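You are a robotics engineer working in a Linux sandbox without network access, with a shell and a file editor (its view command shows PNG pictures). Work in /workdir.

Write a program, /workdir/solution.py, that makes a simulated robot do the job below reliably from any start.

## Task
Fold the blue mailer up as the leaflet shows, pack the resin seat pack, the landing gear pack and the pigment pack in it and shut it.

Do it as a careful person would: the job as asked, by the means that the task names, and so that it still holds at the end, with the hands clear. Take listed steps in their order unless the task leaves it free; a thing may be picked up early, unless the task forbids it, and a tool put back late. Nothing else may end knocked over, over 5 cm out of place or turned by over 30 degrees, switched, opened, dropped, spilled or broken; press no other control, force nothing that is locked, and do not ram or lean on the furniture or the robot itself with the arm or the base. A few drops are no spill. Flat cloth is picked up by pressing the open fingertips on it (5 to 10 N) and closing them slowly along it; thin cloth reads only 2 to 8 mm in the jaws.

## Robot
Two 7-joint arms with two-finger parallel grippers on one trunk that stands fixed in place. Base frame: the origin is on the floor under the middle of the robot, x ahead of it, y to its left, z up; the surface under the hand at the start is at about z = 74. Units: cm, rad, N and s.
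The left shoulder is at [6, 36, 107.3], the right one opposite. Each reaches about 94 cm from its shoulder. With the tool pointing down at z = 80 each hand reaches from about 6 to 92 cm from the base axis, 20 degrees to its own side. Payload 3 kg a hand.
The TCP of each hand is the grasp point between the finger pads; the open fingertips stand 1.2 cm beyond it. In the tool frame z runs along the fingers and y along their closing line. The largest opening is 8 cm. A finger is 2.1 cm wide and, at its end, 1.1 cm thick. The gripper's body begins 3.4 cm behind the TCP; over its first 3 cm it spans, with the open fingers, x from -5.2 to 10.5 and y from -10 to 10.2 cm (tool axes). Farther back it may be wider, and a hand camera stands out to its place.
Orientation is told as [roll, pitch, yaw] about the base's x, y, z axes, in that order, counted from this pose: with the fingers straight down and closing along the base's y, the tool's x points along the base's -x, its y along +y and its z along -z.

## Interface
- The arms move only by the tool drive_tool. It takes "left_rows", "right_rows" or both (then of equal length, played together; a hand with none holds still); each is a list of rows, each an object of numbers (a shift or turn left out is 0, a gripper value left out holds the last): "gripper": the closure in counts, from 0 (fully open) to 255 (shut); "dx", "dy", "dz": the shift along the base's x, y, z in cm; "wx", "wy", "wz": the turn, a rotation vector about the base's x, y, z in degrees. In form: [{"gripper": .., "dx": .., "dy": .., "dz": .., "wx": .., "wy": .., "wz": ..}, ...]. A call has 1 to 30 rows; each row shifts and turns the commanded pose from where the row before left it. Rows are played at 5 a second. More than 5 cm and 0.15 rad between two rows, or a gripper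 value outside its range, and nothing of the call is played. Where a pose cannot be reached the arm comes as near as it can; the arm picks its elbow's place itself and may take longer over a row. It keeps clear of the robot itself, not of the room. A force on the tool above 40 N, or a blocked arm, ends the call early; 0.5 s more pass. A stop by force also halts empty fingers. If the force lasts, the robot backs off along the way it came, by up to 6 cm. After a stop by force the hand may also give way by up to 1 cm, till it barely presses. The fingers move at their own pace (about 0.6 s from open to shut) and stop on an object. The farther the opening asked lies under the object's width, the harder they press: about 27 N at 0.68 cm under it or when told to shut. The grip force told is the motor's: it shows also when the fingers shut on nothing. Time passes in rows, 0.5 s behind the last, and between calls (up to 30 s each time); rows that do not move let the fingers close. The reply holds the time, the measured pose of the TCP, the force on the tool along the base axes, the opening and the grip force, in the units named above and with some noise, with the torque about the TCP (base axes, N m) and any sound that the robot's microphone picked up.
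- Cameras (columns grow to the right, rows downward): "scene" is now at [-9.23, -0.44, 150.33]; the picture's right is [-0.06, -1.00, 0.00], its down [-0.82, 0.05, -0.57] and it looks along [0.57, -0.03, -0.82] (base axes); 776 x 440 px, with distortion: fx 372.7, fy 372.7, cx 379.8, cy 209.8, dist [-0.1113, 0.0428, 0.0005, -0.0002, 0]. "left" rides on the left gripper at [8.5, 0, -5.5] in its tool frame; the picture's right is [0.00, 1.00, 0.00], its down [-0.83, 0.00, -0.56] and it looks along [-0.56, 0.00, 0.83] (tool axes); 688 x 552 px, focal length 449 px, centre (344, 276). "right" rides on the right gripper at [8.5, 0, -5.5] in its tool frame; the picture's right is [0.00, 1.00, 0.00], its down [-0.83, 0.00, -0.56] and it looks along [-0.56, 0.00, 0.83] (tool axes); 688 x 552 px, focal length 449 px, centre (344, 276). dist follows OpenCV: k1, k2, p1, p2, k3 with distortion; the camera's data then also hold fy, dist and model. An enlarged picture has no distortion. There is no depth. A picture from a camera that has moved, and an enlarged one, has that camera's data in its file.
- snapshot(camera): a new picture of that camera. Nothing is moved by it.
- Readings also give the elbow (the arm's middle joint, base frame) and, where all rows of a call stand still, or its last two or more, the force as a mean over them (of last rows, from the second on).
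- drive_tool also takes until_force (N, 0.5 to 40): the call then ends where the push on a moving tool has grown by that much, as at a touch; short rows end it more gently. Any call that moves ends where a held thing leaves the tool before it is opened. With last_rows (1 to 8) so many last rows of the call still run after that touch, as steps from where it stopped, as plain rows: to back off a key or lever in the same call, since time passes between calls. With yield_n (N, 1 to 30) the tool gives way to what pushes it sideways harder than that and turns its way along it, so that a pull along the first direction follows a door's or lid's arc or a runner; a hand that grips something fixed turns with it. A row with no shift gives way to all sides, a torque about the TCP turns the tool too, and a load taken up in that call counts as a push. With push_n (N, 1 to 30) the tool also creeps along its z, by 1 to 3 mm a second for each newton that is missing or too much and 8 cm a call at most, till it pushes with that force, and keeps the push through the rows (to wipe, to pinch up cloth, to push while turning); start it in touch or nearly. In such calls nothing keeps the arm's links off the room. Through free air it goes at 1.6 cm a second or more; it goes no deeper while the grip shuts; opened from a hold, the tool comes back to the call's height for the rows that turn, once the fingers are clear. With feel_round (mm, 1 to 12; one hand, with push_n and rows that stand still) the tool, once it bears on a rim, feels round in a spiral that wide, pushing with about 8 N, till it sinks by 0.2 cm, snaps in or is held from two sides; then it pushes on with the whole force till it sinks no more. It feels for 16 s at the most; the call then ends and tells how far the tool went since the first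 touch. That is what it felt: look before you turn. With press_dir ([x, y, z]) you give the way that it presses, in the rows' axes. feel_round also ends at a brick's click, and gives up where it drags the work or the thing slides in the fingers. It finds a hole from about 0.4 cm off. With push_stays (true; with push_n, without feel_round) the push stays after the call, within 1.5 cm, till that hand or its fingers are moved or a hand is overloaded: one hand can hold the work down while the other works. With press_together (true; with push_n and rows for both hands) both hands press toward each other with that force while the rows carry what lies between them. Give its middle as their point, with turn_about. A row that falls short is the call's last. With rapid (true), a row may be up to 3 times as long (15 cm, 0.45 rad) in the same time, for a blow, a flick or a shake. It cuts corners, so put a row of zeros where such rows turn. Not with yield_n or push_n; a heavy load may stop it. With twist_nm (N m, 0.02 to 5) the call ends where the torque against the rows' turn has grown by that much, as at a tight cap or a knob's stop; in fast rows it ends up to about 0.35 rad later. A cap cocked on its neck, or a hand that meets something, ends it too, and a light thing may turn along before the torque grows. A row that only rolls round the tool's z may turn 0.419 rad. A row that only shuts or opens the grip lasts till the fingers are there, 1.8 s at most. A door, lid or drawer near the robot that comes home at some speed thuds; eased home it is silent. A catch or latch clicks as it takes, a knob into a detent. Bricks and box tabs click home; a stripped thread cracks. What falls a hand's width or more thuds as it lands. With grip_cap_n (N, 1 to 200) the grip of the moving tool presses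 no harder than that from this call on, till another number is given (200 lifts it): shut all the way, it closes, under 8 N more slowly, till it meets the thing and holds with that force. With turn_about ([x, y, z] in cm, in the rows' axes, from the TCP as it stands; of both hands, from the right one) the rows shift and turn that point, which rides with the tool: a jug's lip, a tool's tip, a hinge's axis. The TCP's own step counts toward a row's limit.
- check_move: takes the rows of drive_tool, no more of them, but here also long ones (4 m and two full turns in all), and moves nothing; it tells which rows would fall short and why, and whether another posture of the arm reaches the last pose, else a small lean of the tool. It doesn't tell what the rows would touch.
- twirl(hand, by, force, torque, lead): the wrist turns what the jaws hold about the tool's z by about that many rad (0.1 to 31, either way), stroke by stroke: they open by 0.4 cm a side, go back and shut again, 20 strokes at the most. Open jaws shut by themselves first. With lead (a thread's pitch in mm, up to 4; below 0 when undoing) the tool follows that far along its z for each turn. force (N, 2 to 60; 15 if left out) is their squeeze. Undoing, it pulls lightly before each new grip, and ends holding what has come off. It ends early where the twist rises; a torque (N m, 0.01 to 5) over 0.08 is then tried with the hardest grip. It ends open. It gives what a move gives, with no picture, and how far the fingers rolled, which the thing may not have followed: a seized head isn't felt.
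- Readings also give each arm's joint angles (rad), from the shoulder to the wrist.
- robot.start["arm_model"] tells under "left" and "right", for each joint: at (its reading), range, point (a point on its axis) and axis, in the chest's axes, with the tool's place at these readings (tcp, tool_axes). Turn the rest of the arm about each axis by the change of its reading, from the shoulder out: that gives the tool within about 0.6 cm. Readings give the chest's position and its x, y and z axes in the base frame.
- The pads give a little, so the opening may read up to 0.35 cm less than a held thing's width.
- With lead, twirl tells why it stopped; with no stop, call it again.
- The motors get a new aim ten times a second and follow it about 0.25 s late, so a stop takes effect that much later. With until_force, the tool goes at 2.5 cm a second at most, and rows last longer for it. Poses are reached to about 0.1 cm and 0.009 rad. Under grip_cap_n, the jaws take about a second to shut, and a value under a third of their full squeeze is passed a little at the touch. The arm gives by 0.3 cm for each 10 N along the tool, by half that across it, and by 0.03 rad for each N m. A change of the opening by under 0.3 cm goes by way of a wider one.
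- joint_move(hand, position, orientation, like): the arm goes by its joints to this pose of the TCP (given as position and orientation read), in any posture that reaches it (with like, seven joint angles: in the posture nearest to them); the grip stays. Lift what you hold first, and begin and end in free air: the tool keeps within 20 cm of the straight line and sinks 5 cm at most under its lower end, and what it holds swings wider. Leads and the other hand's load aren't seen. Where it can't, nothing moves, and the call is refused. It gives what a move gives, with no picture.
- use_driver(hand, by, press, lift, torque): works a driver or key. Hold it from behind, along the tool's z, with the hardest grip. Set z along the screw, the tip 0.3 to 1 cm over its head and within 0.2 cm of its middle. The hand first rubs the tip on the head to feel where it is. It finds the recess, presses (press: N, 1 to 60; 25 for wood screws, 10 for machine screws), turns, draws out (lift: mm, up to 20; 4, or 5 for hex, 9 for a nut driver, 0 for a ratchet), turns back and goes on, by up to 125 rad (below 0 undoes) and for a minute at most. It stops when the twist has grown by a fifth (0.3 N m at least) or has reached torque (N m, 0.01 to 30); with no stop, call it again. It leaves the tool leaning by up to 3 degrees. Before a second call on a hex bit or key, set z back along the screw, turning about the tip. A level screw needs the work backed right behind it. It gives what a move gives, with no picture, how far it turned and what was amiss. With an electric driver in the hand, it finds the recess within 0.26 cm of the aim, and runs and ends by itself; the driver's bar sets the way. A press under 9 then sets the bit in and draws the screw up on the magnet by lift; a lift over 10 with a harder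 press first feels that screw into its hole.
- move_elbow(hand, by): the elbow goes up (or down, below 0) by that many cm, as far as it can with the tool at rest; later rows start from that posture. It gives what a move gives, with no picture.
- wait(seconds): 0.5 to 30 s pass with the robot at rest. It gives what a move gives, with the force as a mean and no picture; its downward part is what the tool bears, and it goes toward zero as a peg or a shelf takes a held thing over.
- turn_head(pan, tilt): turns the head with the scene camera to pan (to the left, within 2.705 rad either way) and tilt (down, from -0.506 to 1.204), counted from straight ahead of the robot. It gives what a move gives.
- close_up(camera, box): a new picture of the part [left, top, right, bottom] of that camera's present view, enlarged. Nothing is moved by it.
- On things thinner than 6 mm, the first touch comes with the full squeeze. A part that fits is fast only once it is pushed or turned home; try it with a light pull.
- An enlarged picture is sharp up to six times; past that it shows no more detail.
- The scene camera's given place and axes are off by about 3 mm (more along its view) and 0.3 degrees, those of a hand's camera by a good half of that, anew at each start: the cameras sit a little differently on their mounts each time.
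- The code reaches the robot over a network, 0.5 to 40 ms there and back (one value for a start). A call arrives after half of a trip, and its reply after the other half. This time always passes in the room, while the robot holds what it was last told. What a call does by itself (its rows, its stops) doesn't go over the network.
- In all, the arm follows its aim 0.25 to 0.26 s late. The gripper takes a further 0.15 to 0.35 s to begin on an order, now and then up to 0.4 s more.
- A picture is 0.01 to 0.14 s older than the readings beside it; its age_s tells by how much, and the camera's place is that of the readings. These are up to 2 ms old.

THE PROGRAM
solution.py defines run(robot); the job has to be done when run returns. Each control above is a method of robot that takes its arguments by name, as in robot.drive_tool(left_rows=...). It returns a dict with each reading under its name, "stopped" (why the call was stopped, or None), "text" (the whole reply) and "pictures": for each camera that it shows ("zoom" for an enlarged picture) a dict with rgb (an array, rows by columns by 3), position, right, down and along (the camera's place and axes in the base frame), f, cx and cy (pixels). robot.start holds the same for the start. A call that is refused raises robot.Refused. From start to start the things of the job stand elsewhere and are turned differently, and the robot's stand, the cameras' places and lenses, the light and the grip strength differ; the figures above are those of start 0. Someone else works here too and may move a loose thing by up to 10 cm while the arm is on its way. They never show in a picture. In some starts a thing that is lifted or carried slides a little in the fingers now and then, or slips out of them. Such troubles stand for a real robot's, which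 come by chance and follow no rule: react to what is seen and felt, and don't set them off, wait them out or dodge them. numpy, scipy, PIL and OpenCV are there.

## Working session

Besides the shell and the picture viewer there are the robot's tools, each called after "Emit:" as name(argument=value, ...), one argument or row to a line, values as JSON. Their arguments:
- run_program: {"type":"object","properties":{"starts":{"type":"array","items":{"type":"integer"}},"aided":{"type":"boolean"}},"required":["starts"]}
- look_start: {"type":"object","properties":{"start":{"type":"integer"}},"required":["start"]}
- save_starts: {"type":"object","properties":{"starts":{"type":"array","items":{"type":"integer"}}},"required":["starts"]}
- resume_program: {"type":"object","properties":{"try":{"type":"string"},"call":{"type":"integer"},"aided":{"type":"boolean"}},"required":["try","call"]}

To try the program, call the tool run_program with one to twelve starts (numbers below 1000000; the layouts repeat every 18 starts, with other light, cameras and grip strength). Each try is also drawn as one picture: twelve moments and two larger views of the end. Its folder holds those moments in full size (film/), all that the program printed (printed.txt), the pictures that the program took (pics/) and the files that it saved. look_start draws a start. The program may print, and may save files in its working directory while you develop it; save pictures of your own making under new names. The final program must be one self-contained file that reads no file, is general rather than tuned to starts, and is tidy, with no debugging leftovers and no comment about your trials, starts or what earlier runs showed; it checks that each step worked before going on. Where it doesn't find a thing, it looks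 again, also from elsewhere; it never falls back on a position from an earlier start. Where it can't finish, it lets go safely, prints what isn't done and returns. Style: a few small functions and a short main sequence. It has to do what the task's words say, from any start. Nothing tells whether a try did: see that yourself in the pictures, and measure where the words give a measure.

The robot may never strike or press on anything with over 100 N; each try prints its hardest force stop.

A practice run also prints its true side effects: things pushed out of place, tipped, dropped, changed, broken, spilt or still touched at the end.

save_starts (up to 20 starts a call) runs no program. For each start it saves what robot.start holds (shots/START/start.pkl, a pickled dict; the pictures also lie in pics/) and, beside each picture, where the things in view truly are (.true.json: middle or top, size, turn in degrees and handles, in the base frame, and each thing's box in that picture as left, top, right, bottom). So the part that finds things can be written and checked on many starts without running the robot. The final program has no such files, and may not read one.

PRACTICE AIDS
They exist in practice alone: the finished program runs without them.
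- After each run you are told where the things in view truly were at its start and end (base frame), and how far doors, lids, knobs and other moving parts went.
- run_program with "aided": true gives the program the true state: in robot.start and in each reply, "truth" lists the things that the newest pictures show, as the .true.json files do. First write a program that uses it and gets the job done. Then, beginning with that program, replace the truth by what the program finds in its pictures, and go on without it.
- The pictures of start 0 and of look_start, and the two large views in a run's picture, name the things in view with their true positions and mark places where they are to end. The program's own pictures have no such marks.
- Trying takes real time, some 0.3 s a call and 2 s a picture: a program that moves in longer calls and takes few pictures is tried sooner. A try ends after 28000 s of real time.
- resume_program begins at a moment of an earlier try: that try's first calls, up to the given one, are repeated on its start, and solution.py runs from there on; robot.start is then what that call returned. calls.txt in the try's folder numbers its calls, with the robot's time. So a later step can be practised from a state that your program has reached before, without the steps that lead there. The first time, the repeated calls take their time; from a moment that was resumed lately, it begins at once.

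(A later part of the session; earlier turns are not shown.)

```bash
cd /workdir; cat dev/core.py; echo ------; cat dev/dbg.py
```

```text
import numpy as np
import cv2
from scipy.spatial.transform import Rotation

TABLE = 74.0
SIDE = {"left": 1, "right": -1}
OTHER = {"left": "right", "right": "left"}
DOWN = np.diag([-1.0, 1.0, -1.0])


class Failed(Exception):
    """A step did not work."""


# ---------------------------------------------------------------- poses
# A pose is [x, y, z, lean toward x, lean toward y, yaw], in cm and degrees.

def vec(*values):
    return np.array(values, float)


def turn_z(degrees):
    return Rotation.from_euler("z", degrees, degrees=True).as_matrix()


def axes(pose):
    lean = Rotation.from_rotvec([-pose[4], pose[3], 0], degrees=True).as_matrix()
    return lean @ turn_z(pose[5]) @ DOWN


def pose_of(point, lean=(0, 0), yaw=0, tip=(0, 0, 1.2)):
    """The pose that puts the tool's point `tip` at `point`."""
    pose = vec(*point, *lean, yaw)
    pose[:3] -= axes(pose) @ tip
    return pose


def pose_from(position, turn):
    up = turn.apply([0, 0, 1])
    lean = up[:2] / np.sinc(np.arccos(min(up[2], 1)) / np.pi)
    spin = Rotation.from_rotvec([lean[1], -lean[0], 0]) * turn
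    return vec(*position, *np.degrees(lean), spin.as_rotvec(degrees=True)[2])


def closure(opening):
    return float(np.clip(255 * (1 - opening / 8), 0, 255))


class Frame:
    """A level frame on the table; with side -1 it is mirrored left to right."""

    def __init__(self, x, y, yaw, side=1):
        self.origin, self.yaw, self.side = vec(x, y, TABLE), yaw, side
        self.axes = turn_z(yaw) @ np.diag([1, side, 1])

    def mirrored(self, hand):
        return Frame(*self.origin[:2], self.yaw, SIDE[hand])

    def point(self, *local):
        return self.origin + self.axes @ local

    def local(self, point):
        return (point - self.origin) @ self.axes

    def pose(self, point, lean=(0, 0), yaw=0, tip=(0, 0, 1.2)):
        return pose_of(self.point(*point), self.axes[:2, :2] @ lean,
                       self.yaw + self.side * yaw, vec(*tip) * [1, self.side, 1])

    def turned(self, pose, degrees, pivot):
        """The pose turned by a rotation vector about a point, both in this frame."""
        turn = self.axes @ Rotation.from_rotvec(degrees, degrees=True).as_matrix() @ self.axes.T
        pivot = self.point(*pivot)
        return pose_from(pivot + turn @ (pose[:3] - pivot), Rotation.from_matrix(turn @ axes(pose) @ DOWN))

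    def pitched(self, pose, degrees, x, z):
        """The pose turned about the frame's cross line through (x, z), its top toward +x."""
        return self.turned(pose, (0, degrees, 0), (x, 0, z))


def raised(pose, height):
    return pose + [0, 0, height, 0, 0, 0]


# ---------------------------------------------------------------- arms

class Arms:
    """Drives the hands through absolute poses and keeps the latest readings."""

    def __init__(self, robot):
        self.robot, self.reading = robot, robot.start
        self.aim = {hand: self.pose(hand) for hand in SIDE}

    def call(self, name, **arguments):
        reply = getattr(self.robot, name)(**arguments)
        if "left_position" in reply:
            self.reading = reply
        return reply

    def pose(self, hand):
        return pose_from(self.reading[hand + "_position"],
                         Rotation.from_euler("xyz", self.reading[hand + "_orientation"]))

    def force(self, hand):
        return vec(*self.reading[hand + "_force"])

    def width(self, hand):
        return self.reading[hand + "_width"]

    def move(self, paths, step=4.0, opening=None, still=0, touch=False, **options):
        """Play a list of poses (or one pose) for each hand; tells whether the move was stopped."""
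        paths = {hand: np.vstack([self.aim[hand], path]) for hand, path in paths.items()}
        legs = np.abs([np.diff(path, axis=0) for path in paths.values()])
        turns = np.linalg.norm(legs[..., 3:5], axis=2) + legs[..., 5]
        sizes = np.maximum(np.linalg.norm(legs[..., :3], axis=2) / step, turns / min(8.4, 5 * step)).max(axis=0)
        times = np.concatenate([[0]] + [leg + np.arange(1, count + 1) / count for leg, count
                                        in enumerate(np.maximum(1, np.ceil(sizes - 1e-6)))])
        if sizes[-1] * step > 1.5 < step:
            times = np.insert(times, -1, times[-1] - vec(0.4, 0.1) * (times[-1] - times[-2]))
        times = np.append(times, [times[-1]] * still)
        dense = {hand: np.column_stack([np.interp(times, np.arange(len(path)), column) for column in path.T])
                 for hand, path in paths.items()}
        for first in range(0, len(times) - 1, 30):
            parts = {hand: poses[first:first + 31] for hand, poses in dense.items()}
            rows = {hand + "_rows": self.rows(poses, opening) for hand, poses in parts.items()}
            stopped = self.call("drive_tool", **rows, **options)["stopped"]
            self.aim.update({hand: poses[-1] for hand, poses in parts.items()})
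            if stopped:
                resting = {hand: self.aim[hand] for hand in SIDE if hand not in paths}
                self.aim = {hand: self.pose(hand) for hand in SIDE}
                if not touch:
                    raise Failed("a move was stopped: " + stopped)
                if resting:
                    self.move(resting, step=0.3)
                return True
        for hand in paths:
            miss = self.pose(hand) - self.aim[hand]
            if np.linalg.norm(miss[:3]) > 1.6 or np.linalg.norm(miss[3:]) > 7:
                self.aim[hand] = self.pose(hand)
                raise Failed("the %s hand fell short of its pose %s" % (hand, miss.round(1)))
        return False

    @staticmethod
    def rows(poses, opening):
        rows = []
        openings = [None] * len(poses) if opening is None else np.linspace(*np.resize(opening, 2), len(poses))
        for before, after, opening in zip(poses, poses[1:], openings[1:]):
            turn = Rotation.from_matrix(axes(after) @ axes(before).T).as_rotvec(degrees=True)
            rows.append(dict(zip(("dx", "dy", "dz", "wx", "wy", "wz"), map(float, [*(after - before)[:3], *turn]))))
            if opening is not None:
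                rows[-1]["gripper"] = closure(opening)
        return rows

    def go(self, hand, *poses, **options):
        return self.move({hand: np.array(poses)}, **options)

    def grip(self, hand, opening, **options):
        self.go(hand, self.aim[hand], opening=opening, **options)

    def rise(self, hand, height):
        if self.aim[hand][2] < TABLE + height:
            self.go(hand, raised(self.aim[hand], TABLE + height - self.aim[hand][2]))

    def fly(self, hand, *poses, height=14, opening=None):
        """Go to the first pose by way of free air above it, then on through the others."""
        level = max(TABLE + height, poses[0][2], self.aim[hand][2])
        self.go(hand, *(raised(pose, level - pose[2]) for pose in (self.aim[hand], poses[0])), *poses, opening=opening)

    def park(self, hand):
        """Take the hand out of the way and unwind its arm to the posture that it began in."""
        self.rise(hand, 26)
        x, y, z, *_, yaw = self.aim[hand]
        self.go(hand, vec(max(x, 48), y + 8 * SIDE[hand], z, 0, 0, yaw / 2))
        self.call("joint_move", hand=hand, position=[48, 52 if hand == "left" else -20, TABLE + 28],
                  orientation=[0, 0, 0], like=list(self.robot.start[hand + "_joint angles"]))
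        self.aim[hand] = self.pose(hand)

    def bear(self, hand, newtons):
        """From near a touch, press down with about this force and keep it."""
        self.go(hand, self.aim[hand], still=2)
        for _ in range(10):
            force = self.force(hand)[2]
            if abs(newtons - force) < 0.12 * newtons + 0.7:
                return
            drop, step = (np.clip(0.033 * (newtons - force), -0.5, 0.5), 0.25) if force > 1.5 else (0.25, 0.09)
            self.go(hand, raised(self.aim[hand], -drop), step=step, still=2, touch=True)
        raise Failed("the %s hand found nothing to bear on" % hand)

    def wait(self, seconds):
        self.call("wait", seconds=seconds)


------


LOG = open('log.txt', 'w')
np.set_printoptions(precision=2, suppress=True, linewidth=200)
TRUTH = {}
NCALL = [0]
_call = Arms.call
def _counted(self, name, **k):
    NCALL[0] += 1
    r = _call(self, name, **k)
    for t in r.get('truth') or []: TRUTH[t['name']] = t
    return r
Arms.call = _counted
def log(*a): print(NCALL[0], *a, file=LOG, flush=True)
SHORT = {'front wall':'F','back wall':'B','lid':'lid','outer wall':'o','wall top':'t','inner wall':'i','front ear':'fe','back ear':'be','lid wing':'w'}
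def angles(names=None):
    out = []
    for k, t in TRUTH.items():
        if 'now' in t and (names is None or k in names) and abs(t['now']) > 1.5:
            k = k.replace('blue mailer ', ''); s = ''
            for p in ('left ', 'right '):
                if k.startswith(p): s = p[0].upper(); k = k[len(p):]
            out.append('%s%s=%d' % (s, SHORT.get(k, k), round(t['now'])))
    return ' '.join(sorted(out))
def show(arms, tag, cam='scene'):
    r = arms.call('snapshot', camera=cam); m = TRUTH.get('blue mailer')
    seen = [t['name'] for t in r.get('truth') or []]
    if 'blue mailer back wall' not in seen:
        for c in ('right', 'left'):
            seen += [t['name'] for t in arms.call('snapshot', camera=c).get('truth') or []]
            if 'blue mailer back wall' in seen: break
    log(tag, '|', angles(seen), '|', *((m['centre'], m['yaw'], m['tilt']) if 'blue mailer' in seen else ()), 'FL', arms.force('left').round(0), 'FR', arms.force('right').round(0), 'w %.2f %.2f' % (arms.width('left'), arms.width('right')), *tight(arms))
def true_box(arms):
    arms.call('snapshot', camera='scene'); m = TRUTH['blue mailer']
    t = TRUTH.get('blue mailer front wall')
    yaw = (m['yaw'] + 90 + 90) % 180 - 90
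    return Frame(*m['centre'][:2], yaw)
def guarded(fn, robot):
    arms = Arms(robot)
    try: fn(arms)
    except Failed as e:
        log('FAILED', e); log([l for l in arms.reading['text'].split('\n') if not l.startswith(('left_','right_','time','chest','head','truth'))][:4], arms.reading['left_joint angles'], arms.reading['right_joint angles'], arms.pose('left'), arms.pose('right'), arms.force('left'), arms.force('right'))
def run(robot): guarded(main, robot)
def said(arms):
    t = [l for l in arms.reading['text'].split('\n') if not l.startswith(('left','right','time','chest','head','truth','stops so'))]
    if t: log(t)
def tight(arms):
    lo, hi = np.array([-2.86, -1.73, -2.86, 0.1, -2.86, -0.58, -3.65]), np.array([2.86, 1.73, 2.86, 3.04, 2.86, 3.12, 2.08]); out = []
    for h in SIDE:
        q = np.array(arms.reading[h + '_joint angles']); lo, hi = np.array(arms.robot.start['arm_model'][h]['range']).T; m = np.minimum(q - lo, hi - q)
        if m.min() < .25: out.append('%s j%d %.2f' % (h[0].upper(), m.argmin() + 1, m.min()))
    if arms.reading['right_elbow'][1] < -42: out.append('Relbow %.0f' % arms.reading['right_elbow'][1])
    return out
EDGE = 39.3; DRY = False; BOX = [None]
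def sync(arms, hand):
    arms.go(hand, arms.aim[hand], still=2); arms.aim[hand] = arms.pose(hand)
```

```bash
cd /workdir; cat dev/fold.py; echo ------; cat dev/m9.py; echo ------; cat dev/t.py; echo -----
```

```text
# ---------------------------------------------------------------- folding
# The box's frame lies under the middle of its base: x runs toward the lid, y to the left.

BACK, END, MID = 5.15, 9.8, 0.15        # the creases round the base, and half the card's thickness


def span(first, last, step=10):
    return np.linspace(first, last, 2 + int(abs(last - first) / step))


def polar(degrees, along, across=0.0):
    """The point that lies `along` a panel turned by so many degrees, and `across` behind it."""
    c, s = np.cos(np.radians(degrees)), np.sin(np.radians(degrees))
    return along * c + across * s, along * s - across * c


def wall_grip(box, hand, angle, y=6.8):
    pose = box.mirrored(hand).pose((-BACK, y, 2.6), lean=(0, 22), yaw=-90)
    return box.pitched(pose, angle - 90, -BACK, MID)


def flap_grip(box, hand, angle):
    pose = box.mirrored(hand).pose((BACK, 5.4, 17.2), lean=(0, 62), yaw=90)
    return box.pitched(pose, 90 - angle, BACK, MID)


def fold_front_wall(arms, box):
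    def under(angle):
        reach, depth = np.interp(angle, [55, 60, 150], [5.8, 5.0, 4.4]), np.interp(angle, [0, 25, 55, 60], [2.4, 1.4, 0.7, 0])
        x, z = polar(angle, reach, MID)
        lean = np.interp(angle, [90, 130, 160], [-35, -30, -25]), np.interp(angle, [0, 50, 130], [0, -10, -24])
        return box.pose((-BACK - x, np.interp(angle, [30, 95, 135], [-4, -6, -7.8]), MID + z), lean, 90, tip=(0, 4, 1.2 - depth))

    low = raised(under(0), -1)
    arms.fly("right", low - [2.5, 0, 0, 0, 0, 0], opening=8, height=9)
    arms.go("right", low, step=1)
    arms.fly("left", box.pose((0.5, 3.5, 1.0), lean=(20, 17)), opening=0, height=16)
    arms.bear("left", 29); show(arms, 'held')
    arms.go("right", *map(under, span(0, 148, 5)), step=1)
    press_on(arms, "right", map(under, range(152, 166, 4)), 10); show(arms, 'front over')
    arms.go("right", *map(under, span(148, 60)), step=1); show(arms, 'front back'); log(arms.reading['right_joint angles'])
    arms.go("left", arms.aim["left"] + [1, 1, 1.5, 0, 0, 0], arms.aim["left"] + [3, 12, 4, 0, 0, 0])
    arms.park("left")
    arms.park("right")


def fold_front_ear(arms, box, hand):
    def behind(angle):
        y, x = polar(angle, 3.3, 1.2)
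        pose = box.mirrored(hand).pose((x - BACK, 9.45 + y, 2.6), (0, 22), -90, tip=(0, 3.05, 1.2))
        return box.pitched(pose, -6, -BACK, MID)

    arms.fly(hand, behind(-45), opening=5, height=9)
    arms.go(hand, *map(behind, span(-45, 150, 15)), step=1.2); show(arms, 'ear150')
    arms.go(hand, wall_grip(box, hand, 84), step=1)
    arms.grip(hand, 0)
    arms.wait(4); show(arms, 'ear pinched')


def leave_front_wall(arms, box, hand):
    arms.grip(hand, 5)
    aside = wall_grip(box, hand, 88, y=2.5)
    arms.go(hand, aside, step=1.5); show(arms, 'aside')
    arms.go(hand, aside + [2.45, 0, 0, 0, 0, 0], step=0.8, still=2); show(arms, 'upright')
    arms.go(hand, aside, step=0.8)
    arms.rise(hand, 14)


def raise_lid(arms, box):
    """Rock the blank over the table's edge, slip a finger under the flap and lift."""
    def under(angle, y=6.8):
        x, z = polar(angle, 17.6)
        return box.pose((BACK + x, y, MID + z), (9, 37), 66, tip=(0.9, 0, 1.2))

    arms.fly("right", box.pose((-6.1, -3, 0.9), yaw=90), opening=6.6)
    arms.bear("right", 26)
    held = arms.aim["right"]
    arms.fly("left", under(8, 11), opening=0); show(arms, 'held')
    arms.go("right", box.pitched(raised(held, 0.65), -14, -6, 0), step=1); show(arms, 'rocked')
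    arms.go("left", under(8), step=1.5); show(arms, 'under')
    arms.go("right", held, step=1); show(arms, 'down')
    arms.go("left", *map(under, span(8, 90)), step=2); arms.wait(6); show(arms, 'lid up')
    arms.go("left", *map(under, span(90, 33)), under(33, 14), step=2); show(arms, 'lid rest')
    arms.rise("left", 24)
    arms.rise("right", 6)


def press_on(arms, hand, path, seconds):
    """Follow the poses till the card pushes back hard, stay, and tell how many were taken."""
    for count, pose in enumerate(path, 1):
        arms.go(hand, pose, step=0.4, still=3, touch=True); log(count, arms.force(hand))
        if np.linalg.norm(arms.force(hand)) > 12:
            break
    arms.wait(seconds)
    return count


def hold_side(arms, box, hand):
    arms.fly(hand, box.mirrored(hand).pose((0, 19.3, 1.6), (0, 18), -90), opening=6.4, height=10)
    arms.bear(hand, 28)


def fold_back_wall(arms, box):
    def behind(angle, reach=19.0):
        reach, depth = (20.85, 2) if angle < 80 else (reach, 0)
        x, z = polar(angle, reach, MID)
        return box.pose((BACK + x, 0, MID + z), (np.interp(angle, [60, 120], [0, 22]), 6), tip=(0.9, 0, 1.2 - depth))

    arms.fly("left", behind(35) + [2, 0, 0, 0, 0, 0], opening=0, height=22); show(arms, 'behind')
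    arms.go("left", *map(behind, span(35, 132)), step=2); show(arms, 'back132')
    arms.go("left", behind(132, 4.8), step=2); show(arms, 'slid')
    press_on(arms, "left", [behind(angle, 4.8) for angle in range(138, 164, 4)], 15); show(arms, 'pressed')
    arms.go("left", *[behind(angle, 4.8) for angle in span(135, 112)], behind(112, 19), *map(behind, span(112, 70)), step=1.5); show(arms, 'back rest')
    arms.rise("left", 24)
    arms.go("left", box.pose((9, 26, 23)))


def back_ear_pose(box, hand, angle):
    """The outer finger behind the ear; the hand swings round the lid's wing as the ear turns."""
    keys = [-15, 20, 50, 80, 100, 125, 170]
    y, x = polar(angle, np.interp(angle, [-15, 100, 140], [4.2, 3.9, 3.6]), np.interp(angle, [-15, 20, 170], [2.5, 1.3, 1.0]))
    lean = np.interp(angle, [-15, 80], [-1, -12]), np.interp(angle, keys, [61, 58, 55, 51, 36, 22, 15])
    yaw = np.interp(angle, keys, [-52, -46, -40, -34, -15, -3, 0])
    give = np.interp(angle, [110, 170], [0, 1.6])
    return box.mirrored(hand).pose((BACK - x + give, 9.45 + y, np.interp(angle, [80, 140], [3.7, 3.1])), lean, yaw, tip=(0, 4.55, 1.2))


def fold_back_ear(arms, box, hand):
    path = [back_ear_pose(box, hand, angle) for angle in span(-15, 170, 15)]
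    aside = path[0] + [0.5, 6 * SIDE[hand], 2.5, 0, 0, 0]
    arms.fly(hand, raised(aside, 4), opening=8)
    arms.go(hand, aside, path[0], step=1.2); show(arms, 'be start'); log(arms.reading[hand + '_joint angles'], arms.reading[hand + '_elbow'])
    arms.go(hand, *path[1:7], step=1.2); show(arms, 'be70'); log(arms.reading[hand + '_joint angles'], arms.reading[hand + '_elbow'])
    arms.go(hand, *path[7:11], step=1.2); show(arms, 'be127')
    arms.go(hand, *path[11:], step=1.2); show(arms, 'be170'); log(arms.reading[hand + '_joint angles'], arms.reading[hand + '_elbow'])
    arms.wait(8)
    arms.go(hand, *path[:5:-1], step=1.5)
    arms.go(hand, path[6] + [-1, 7 * SIDE[hand], 3, 0, 0, 0]); show(arms, 'be out')


def stand_lid(arms, box, hand):
    """Push the lid from behind till the back wall stands upright."""
    def behind(angle, y=6.8):
        x, z = polar(angle, 18, 1.25)
        return box.mirrored(hand).pose((BACK + x, y, MID + z), (0, 40), 70)

    arms.fly(hand, behind(52, 16), opening=0, height=22)
    arms.go(hand, *map(behind, span(52, 96)), step=2.5); show(arms, 'lid pushed')
    arms.go(hand, behind(80), behind(80, 16), step=2); show(arms, 'lid stands')


def raise_side(arms, box, hand):
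    side, holder = box.mirrored(hand), OTHER[hand]

    def under(angle):
        reach, depth = (12.0, 1.6) if angle < 46 else (10.4, 0)
        y, z = polar(angle, reach, MID)
        return side.pose((-2.8, END + y, MID + z), (0, 44), 90, tip=(0.9, 0, 1.2 - depth))

    held = arms.aim[holder]
    leant = box.pitched(held, -12, -BACK, MID)
    arms.fly(hand, under(14) + [0, 4.5 * SIDE[hand], 0, 0, 0, 0], height=6)
    arms.go(holder, leant, side.turned(leant, (9, 0, 0), (0, -22, 0)), step=1.5); show(arms, 'lifted')
    arms.go(hand, under(14), step=1.5)
    arms.go(holder, leant, step=1); show(arms, 'down')
    arms.go(hand, *map(under, span(14, 60)), step=1.2); show(arms, 'side60')
    arms.go(hand, *map(under, span(60, 87)), step=1.2); show(arms, 'side87')
    arms.go(hand, straddle(side, 10.3, 10.2, 0, 20, 1.1), step=1.5); show(arms, 'turned')
    arms.go(holder, box.pitched(held, 6, -BACK, MID), step=1); show(arms, 'upright')


def straddle(side, y, z, opening, lean, back=0):
    return side.pose((-0.9, y, z), (0, lean), tip=(0, -opening / 2 - back, 1.2))


def roll_side(arms, box, hand):
    side = box.mirrored(hand)
    arms.go(hand, straddle(side, 10.3, 10.2, 4.5, 20, 1.1), step=0.5, opening=(0, 4.5)); show(arms, 'opened')
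    for b in (110, 135, 160):
        y, z = polar(b, 4.1); arms.go(hand, straddle(side, 9.7 + y, 6.15 + z, 4.5, 18, 1.1), step=.8, still=2); show(arms, 'over%d' % b)
    for y, z, w, lean in ((6.6, 6.2, 4.5, 15), (6.6, 4.5, 4, 6), (7, 2.8, 3.2, 0), (7.6, 1.9, 2.5, 0), (8.4, 1.8, 1.6, 0)):
        arms.go(hand, straddle(side, y, z, w, lean), step=.6, still=2, opening=w); show(arms, 'roll%s' % z); said(arms)
    arms.go(hand, straddle(side, 8.95, 1.8, 1, 0), step=.6, still=4, opening=0); said(arms); show(arms, 'shut')
    arms.grip(hand, 4); arms.rise(hand, 14); show(arms, 'free')
------
def pull(arms, box, goal):
    def at(f, h, x, z): return f.mirrored(h).pose((x, 19, z), tip=(.9, 0, 1.2))
    arms.move({h: [at(box, h, 5.6, 12), at(box, h, 5.6, 1)] for h in SIDE}, opening=0)
    z = {}
    for h in SIDE:
        arms.go(h, at(box, h, 5.6, 0.4), step=.3); arms.bear(h, 3); z[h] = arms.aim[h][2] - 1.2 - TABLE; log(h, z[h], arms.pose(h), arms.force(h))
    arms.move({h: at(goal, h, 4.7, z[h]) for h in SIDE}, step=.6)
    arms.move({h: [at(goal, h, 5.5, 1), at(goal, h, 5.5, 14)] for h in SIDE}); show(arms, 'pulled')
def main(arms):
    edge = EDGE
    box = true_box(arms)
    pull(arms, box, Frame(edge + 6.0, box.origin[1], 0))
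    raise_lid(arms, true_box(arms))
    fold_front_wall(arms, true_box(arms))
    box = true_box(arms)
    arms.fly('right', wall_grip(box, 'right', 84, 6), opening=5); arms.grip('right', 0)
    new = BOX[0] = Frame(max(45, edge + 8), 27, 0)
    arms.go('right', raised(wall_grip(box, 'right', 80, 6), .7), raised(wall_grip(new, 'right', 80, 6), .7), wall_grip(new, 'right', 84, 6), step=1.5)
    arms.grip('right', 5); arms.rise('right', 14); show(arms, 'carried')
    fold_back_wall(arms, true_box(arms))
    box = true_box(arms)
    arms.fly('right', wall_grip(box, 'right', 84, 6), opening=5); arms.grip('right', 0); arms.bear('right', 15)
    fold_front_ear(arms, box, 'left'); arms.bear('left', 15)
    arms.grip('right', 5); arms.rise('right', 9)
    fold_front_ear(arms, box, 'right'); arms.bear('right', 15)
    arms.grip('left', 5); arms.rise('left', 14); show(arms, 'ears')
    box = true_box(arms)
    fold_back_ear(arms, box, 'left')
    raise_side(arms, box, 'left')
    roll_side(arms, box, 'left')
------
def main(arms):
    box = true_box(arms)
    arms.rise('right', 10); sync(arms, 'right')
    box = true_box(arms)
    fold_back_ear(arms, box, 'right'); log(arms.reading['right_joint angles'], arms.reading['right_elbow'])
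    arms.fly('right', wall_grip(box, 'right', 84, 6), opening=5); arms.grip('right', 0); arms.bear('right', 15)
    arms.rise('left', 9); sync(arms, 'left')
    box = true_box(arms)
    fold_front_ear(arms, box, 'left'); arms.bear('left', 15)
    arms.grip('right', 5); arms.rise('right', 9)
    fold_front_ear(arms, box, 'right'); arms.bear('right', 15)
    arms.grip('left', 5); arms.rise('left', 14); show(arms, 'ears')
    arms.go("left", box.pose((0, 26, 20)))
    stand_lid(arms, true_box(arms), 'left'); show(arms, 'ready')
-----
```

```bash
cd /workdir; cat dev/q.py; echo -----; cat dev/dry.py; echo -----; cat dev/states.py; echo ----; cat /tmp/a.py; echo; cat dev/geo.py
```

```text
from chk import *
from core import *
show=log=said=lambda *a,**k:None
exec(open('/workdir/dev/fold.py').read())
B=Frame(0,0,0)
NT=(('all','table'),)
-----
"""dry run of solution.py: hand-hand, arm-arm, table and joint clearances per source line. dry.py [edge] [y]"""
import sys,os,pickle,traceback; sys.path.insert(0,'/workdir/dev'); os.chdir('/tmp')
from chk import *
from scipy.spatial.transform import Rotation as Rot
G={}; exec(compile(open('/workdir/solution.py').read(),'solution.py','exec'),G)
S=pickle.load(open('/workdir/shots/13/start.pkl','rb'))
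class Fake:
    class Refused(Exception): pass
    start=S
    def __init__(s):
        s.p={h:np.array(S[h+'_position'],float) for h in ARM}; s.R={h:DOWN.copy() for h in ARM}; s.w={h:8. for h in ARM}; s.q={h:np.array(S[h+'_joint angles']) for h in ARM}; s.t=0; s.n=0
    def read(s):
        r={'stopped':None,'text':'','truth':[],'pictures':{}}; s.n+=1
        for h in ARM: r.update({h+'_position':s.p[h].copy(),h+'_orientation':Rot.from_matrix(s.R[h]@DOWN).as_euler('xyz'),h+'_force':[0,0,20.],h+'_width':max(s.w[h],.3),h+'_joint angles':s.q[h]})
        return r
    def drive_tool(s,left_rows=None,right_rows=None,**k):
        rows={'left':left_rows,'right':right_rows}; n=len(left_rows or right_rows); bad={}; s.t+=n*.2+.5
        transit=any(x.name in('fly','rise','park') for x in traceback.extract_stack())
        def note(k,v,lim,txt):
            if v<lim and v<bad.get(k,(99,))[0]: bad[k]=(v,txt)
        for i in range(n):
            for h,rs in rows.items():
                if not rs: continue
                r=rs[i]; d=A(*[r.get(c,0) for c in('dx','dy','dz')]); w=A(*[r.get(c,0) for c in('wx','wy','wz')])
                assert np.linalg.norm(d)<=5 and np.linalg.norm(w)<=8.59,(d,w)
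                s.p[h]=s.p[h]+d; s.R[h]=Rot.from_rotvec(w,degrees=True).as_matrix()@s.R[h]
                if 'gripper' in r: s.w[h]=8*(1-r['gripper']/255)
                s.q[h],e=ARM[h].ik(s.p[h],s.R[h],s.q[h],10,0.03); m=ARM[h].margin(s.q[h])
                note(h[0]+'j',m.min()-(e>.3)*e,.12,'j%d'%(m.argmin()+1))
                if h=='right': note('elbow',ARM[h].fk(s.q[h])[2][3][1]+48,3,'')
                z={n_:(pa.v@s.R[h][2]+s.p[h][2]-74).min() for n_,pa in parts(s.w[h]).items() if n_ not in('fp','fm') and (pa.v@s.R[h][0]+s.p[h][0]).max()>EDGE}
                if z: note(h[0]+'table',min(z.values()),.7,min(z,key=z.get))
                if transit:
                    b=G['BOX'][0]; d=clear((s.p[h]-b.origin)@b.axes,b.axes.T@s.R[h],s.w[h],CL[0],(('all','table'),('f','base'),('f','innerR'),('f','innerL')))
                    k=min(d,key=d.get); note(h[0]+'card',d[k],.6,'/'.join(k)+' row %d/%d'%(i,n))
            if i%2 and i<n-1: continue
            hs=[(s.p[h],s.R[h],s.w[h]) for h in ARM]
            if np.linalg.norm(hs[0][0]-hs[1][0])<34:
                d=hh(*hs); k=min(d,key=d.get); note('hh',d[k],1.5,'/'.join(k))
                b={h:balls(h,s.q[h]) for h in ARM}; bl,br=b['left'],b['right']
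                note('arm',(np.linalg.norm(bl[:,None,:3]-br[None,:,:3],axis=2)-bl[:,3,None]-br[None,:,3]).min(),3,'aa')
                for h,o in(('left','right'),('right','left')):
                    P=np.vstack([pa.pts for k,pa in parts(s.w[o]).items() if k!='link6'])@s.R[o].T+s.p[o]
                    note('arm',(np.linalg.norm(b[h][:,None,:3]-P[None],axis=2)-b[h][:,3,None]).min(),3,h[0]+'arm')
        if bad:
            f=[x for x in traceback.extract_stack() if x.filename=='solution.py' and x.name not in('move','go','call','_counted','run','guarded','grip','fly','rise')]
            print('/'.join('%s:%d'%(x.name,x.lineno) for x in f[-2:]),' '.join('%s %.1f %s;'%(k,*v) for k,v in bad.items()))
        return s.read()
    def joint_move(s,hand,position,orientation,like=None):
        s.p[hand]=np.array(position); s.R[hand]=Rot.from_euler('xyz',orientation).as_matrix()@DOWN; s.q[hand],_=ARM[hand].ik(s.p[hand],s.R[hand],like,40,.03); return s.read()
    def __getattr__(s,n): return lambda **k: s.read()
EDGE=float(sys.argv[1]) if len(sys.argv)>1 else 39.3; Y=float(sys.argv[2]) if len(sys.argv)>2 else 16
G['EDGE']=EDGE; G['DRY']=True; G['BOX']=[G['Frame'](EDGE+6,Y,0)]
G['Arms'].bear=lambda s,h,n: s.go(h,G['raised'](s.aim[h],-.3))
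G['true_box']=lambda arms: G['BOX'][0]
ANG={}; CL=[cloud(ANG)]
exec(open('/workdir/dev/states.py').read())
def show(arms,tag,*a):
    if STATES.get(tag): ANG.update(STATES[tag].pop(0)); CL[0]=cloud(ANG)
G['show']=show
f=Fake(); G['main'](G['Arms'](f)); print('calls',f.n,'time',round(f.t))
-----
# card state after each show() tag, for dry.py
STATES={'lid rest':[dict(back=46)],'front back':[dict(front=85,fearL=-11,fearR=-11)],'back rest':[dict(back=88,bearL=-13,bearR=-13)],
'ear pinched':[dict(fearL=104),dict(fearR=104)],'be out':[dict(bearL=62),dict(bearR=62)],
'shut':[dict(outerL=90,topL=90,innerL=90,fearL=90,bearL=90,front=90,back=90),dict(outerR=90,topR=90,innerR=90,fearR=90,bearR=90)]}
----
import sys; sys.path.insert(0,'/workdir/dev')
from q import *
def tr(h,poses):
    a=ARM[h]; q=a.at; cur=core.pose_of(a.tcp,tip=(0,0,0)); m=9; q6=9; E=0
    for i,p in enumerate(poses):
        for s in np.linspace(0,1,9 if i else 20)[1:]:
            x=cur+(p-cur)*s; q,e=a.ik(x[:3],axes(x),q,12,0.03)
            m=min(m,a.margin(q).min()); q6=min(q6,q[5]); E=max(E,e)
        cur=p
    return '%5.2f/%5.2f%s'%(m,q6,'!' if E>.3 else ' ')
for y in (22,27):
  for psi in (0,10,20):
    print(y,psi,*[h[0]+' '+' '.join(tr(h,[world(back_ear_pose(B,h,a),x,y,psi) for a in (-15,20,50,80,100,125,170)]) for x in (45,52,58)) for h in ARM])

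for a in (-15,0,20,35,50,65,80,90,100,110,125,140,155,170):
    p=back_ear_pose(B,'left',a)
    for b in ((90,) if a<100 else (np.interp(a,[100,170],[84,66]),)):
        rep('%d B%d'%(a,b),dict(front=85,back=b,fearL=-11,bearL=a-5),[(p,8)],[(('fp','bearL'),)],3)

import numpy as np, cv2
from scipy.spatial import ConvexHull
from lib import A,RX,RY,RZ,rot,unit,DOWN,frame
def mir(p): return [(x,-y) for x,y in p]
def sym(p): return p+mir(p)[::-1]
EAR=[(5.4,9.45),(5.4,13.7),(5.8,14.1),(9.1,14.1),(10.6,11.6),(10.72,9.45)]
WING=[(11.2,8.7),(11.25,9.2),(11.65,10.2),(12.2,11.0),(13.1,11.9),(14.2,12.8),(15.3,13.55),(18.4,13.55),(20.1,8.7)]
PAN={'base':(None,None,None,sym([(-5.15,9.8),(5.15,9.8)])),
 'front':('base',A(-5.15,0,.15),A(0,1,0),sym([(-10.95,9.5),(-5.15,9.5)])),
 'back':('base',A(5.15,0,.15),A(0,-1,0),sym([(5.15,9.5),(10.95,9.5)])),
 'lid':('back',A(10.95,0,.15),A(0,-1,0),sym([(10.95,8.75),(20.85,8.75)])),
 'flap':('lid',A(20.85,0,.15),A(0,-1,0),sym([(20.85,8.3),(24,8.3),(25.3,7.7),(26,6.2)]))}
for s,n in ((1,'L'),(-1,'R')):
    m=lambda p:[(x,s*y) for x,y in p]; ax=A(s,0,0)
    PAN['fear'+n]=('front',A(0,s*9.45,.15),ax,m([(-x,y) for x,y in EAR]))
    PAN['bear'+n]=('back',A(0,s*9.45,.15),ax,m(EAR))
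    PAN['wing'+n]=('lid',A(0,s*8.7,.15),ax,m(WING))
    PAN['outer'+n]=('base',A(0,s*9.8,.15),ax,m([(-5.3,9.8),(5.3,9.8),(5.3,15.65),(-5.3,15.65)]))
    PAN['top'+n]=('outer'+n,A(0,s*15.65,.15),ax,m([(-4.85,15.65),(4.85,15.65),(4.85,16.35),(-4.85,16.35)]))
    PAN['inner'+n]=('top'+n,A(0,s*16.35,.15),ax,m([(-4.85,16.35),(4.85,16.35),(4.55,21.8),(.9,21.8),(.8,22.1),(-.8,22.1),(-.9,21.8),(-4.55,21.8)]))
def sample(poly,h=.45):
    p=np.array(poly,np.float32); out=[]
    for a,b in zip(p,np.roll(p,-1,0)):
        n=int(np.linalg.norm(b-a)/.3)+1; out+=[a+(b-a)*k/n for k in range(n)]
    for x in np.arange(p[:,0].min(),p[:,0].max(),h*1.5):
        for y in np.arange(p[:,1].min(),p[:,1].max(),h*1.5):
            if cv2.pointPolygonTest(p,(float(x),float(y)),False)>0: out.append((x,y))
    o=np.array(out,float); return np.c_[o,np.full(len(o),.15)]
PTS={k:sample(v[3]) for k,v in PAN.items()}
def xf(name,ang):
    par,piv,ax,_=PAN[name]
    if par is None: return np.eye(3),np.zeros(3)
    R,t=xf(par,ang); r=rot(ax,ang.get(name,0)); return R@r,R@(piv-r@piv)+t
def on(name,ang,x,y,z=0.0):
    R,t=xf(name,ang); return R@A(x,y,z)+t
def cloud(ang):
    out={}
    for k in PAN: R,t=xf(k,ang); out[k]=PTS[k]@R.T+t
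    return out
def box(x,y,z): return np.array([(a,b,c) for a in x for b in y for c in z],float)
def ring(r,z,c=(0,0)): return np.array([(c[0]+r*np.cos(a),c[1]+r*np.sin(a),z) for a in np.arange(12)*np.pi/6])
_cam=box((-1.4,1.4),(-1.4,1.4),(-1.4,1.4))@RY(-34).T+A(9.0,0,-6.4)
FIX={'body':np.vstack([box((-2,2),(-9.6,9.7),(-3.4,)),box((-3.3,3.3),(-10.1,10.2),(-4.0,-10)),box((-5.2,5.2),(-6.5,6.5),(-5.0,-10))]),
 'cam':_cam,
 'stalk':np.vstack([box((2.8,),(-.5,.5),(-9.8,-8.8)),box((8.3,),(-.5,.5),(-7.9,-6.9))]),
 'link7':np.vstack([ring(4.5,-10.6),ring(4.5,-17),ring(2.3,-10.6,(4.6,4.6)),ring(2.3,-13.5,(4.6,4.6))]),
 'link6':np.vstack([ring(4.8,-16),ring(4.8,-29)])}
class Part:
    def __init__(s,v):
        h=ConvexHull(v); s.v=v[h.vertices]; s.eq=np.unique(h.equations.round(5),axis=0); s.tri=v[h.simplices]
        e={tuple(sorted((a,b))) for t in h.simplices for a,b in zip(t,np.roll(t,1))}
        s.pts=np.vstack([np.linspace(v[a],v[b],int(np.linalg.norm(v[a]-v[b])/1.0)+2) for a,b in e])
        s.pts=np.unique((s.pts/.25).round()*.25,axis=0) if len(s.pts)>200 else s.pts
    def d(s,P): return (P@s.eq[:,:3].T+s.eq[:,3]).max(1)
FIXP={k:Part(v) for k,v in FIX.items()}
_F={}
def parts(w):
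    w=round(w,1)
    if w not in _F:
        f=np.vstack([box((-.87,.87),(0,1.1),(1.2,)),box((-1.05,1.05),(0,2.55),(-3.4,-2.2))])+A(0,w/2,0)
        _F[w]=dict(FIXP,fp=Part(f),fm=Part(f*A(1,-1,1)))
    return _F[w]
def clear(p,R,w,cl,skip=()):
    """{(part,panel):distance}"""
    out={}
    for k,P in cl.items():
        Q=(P-p)@R
        for n,part in parts(w).items():
            if (n,k) in skip or (n in('fp','fm') and ('f',k) in skip): continue
            out[n,k]=part.d(Q).min()-.15
    for n,part in parts(w).items():
        if n in('fp','fm') and ('f','table') in skip or ('all','table') in skip: continue
        out[n,'table']=(part.v@R[2]+p[2]).min()
    return out
def hh(h1,h2):
    out={}
    for a,b in ((h1,h2),(h2,h1)):
        for n,pa in parts(a[2]).items():
            Q=(pa.pts@a[1].T+a[0]-b[0])@b[1]
            for m,pb in parts(b[2]).items():
                k=(n,m) if a is h1 else (m,n); out[k]=min(out.get(k,99),pb.d(Q).min())
    return out
def worst(d,n=3): return ' '.join('%s/%s %.1f'%(k[0],k[1],v) for k,v in sorted(d.items(),key=lambda x:x[1])[:n])
def draw(ang,hands,az=200,el=30,size=420,scale=9,c=A(0,0,6)):
    f=-A(np.cos(np.radians(az))*np.cos(np.radians(el)),np.sin(np.radians(az))*np.cos(np.radians(el)),np.sin(np.radians(el)))
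    r=unit(np.cross(f,[0,0,1])); d=np.cross(f,r); V=np.array([r,d,f])
    im=np.full((size,size,3),225,np.uint8); zb=np.full((size,size),1e9); yy,xx=np.mgrid[:size,:size]
    def face(P,col,edge=False):
        Q=(P-c)@V.T; uv=Q[:,:2]*scale+size/2
        n=np.cross(Q[1]-Q[0],Q[-1]-Q[0]); 
        if np.linalg.norm(n)<1e-9: return
        n=unit(n)
        if abs(n[2])<.01: return
        m=np.zeros((size,size),np.uint8); cv2.fillPoly(m,[uv.round().astype(np.int32)],1)
        if edge: cv2.polylines(m,[uv.round().astype(np.int32)],True,2)
        ii=np.nonzero(m); z=Q[0,2]-(n[0]*((ii[1]-size/2)/scale-Q[0,0])+n[1]*((ii[0]-size/2)/scale-Q[0,1]))/n[2]
        z=np.clip(z,Q[:,2].min(),Q[:,2].max()); k=z<zb[ii]; jj=(ii[0][k],ii[1][k]); zb[jj]=z[k]
        im[jj]=np.where((m[jj]==2)[:,None],0,np.array(col)*(.55+.45*abs(n@unit([.3,.5,.8]))))
    for k in PAN:
        R,t=xf(k,ang); face(np.c_[PAN[k][3],np.full(len(PAN[k][3]),.15)]@R.T+t,(80,140,240),True)
    for i,(p,R,w) in enumerate(hands):
        for n,pa in parts(w).items():
            for t in pa.tri: face(t@R.T+p,(90,90,90) if n in('cam','block','stalk','fp','fm') else [(255,220,200),(200,255,210)][i])
    return im
def hand(az,tilt,spin):
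    """tool axes: body leans by tilt toward azimuth az; spin: where the camera lies, about the vertical before leaning"""
    return rot([-np.sin(np.radians(az)),np.cos(np.radians(az)),0],tilt)@RZ(spin+180)@DOWN
```

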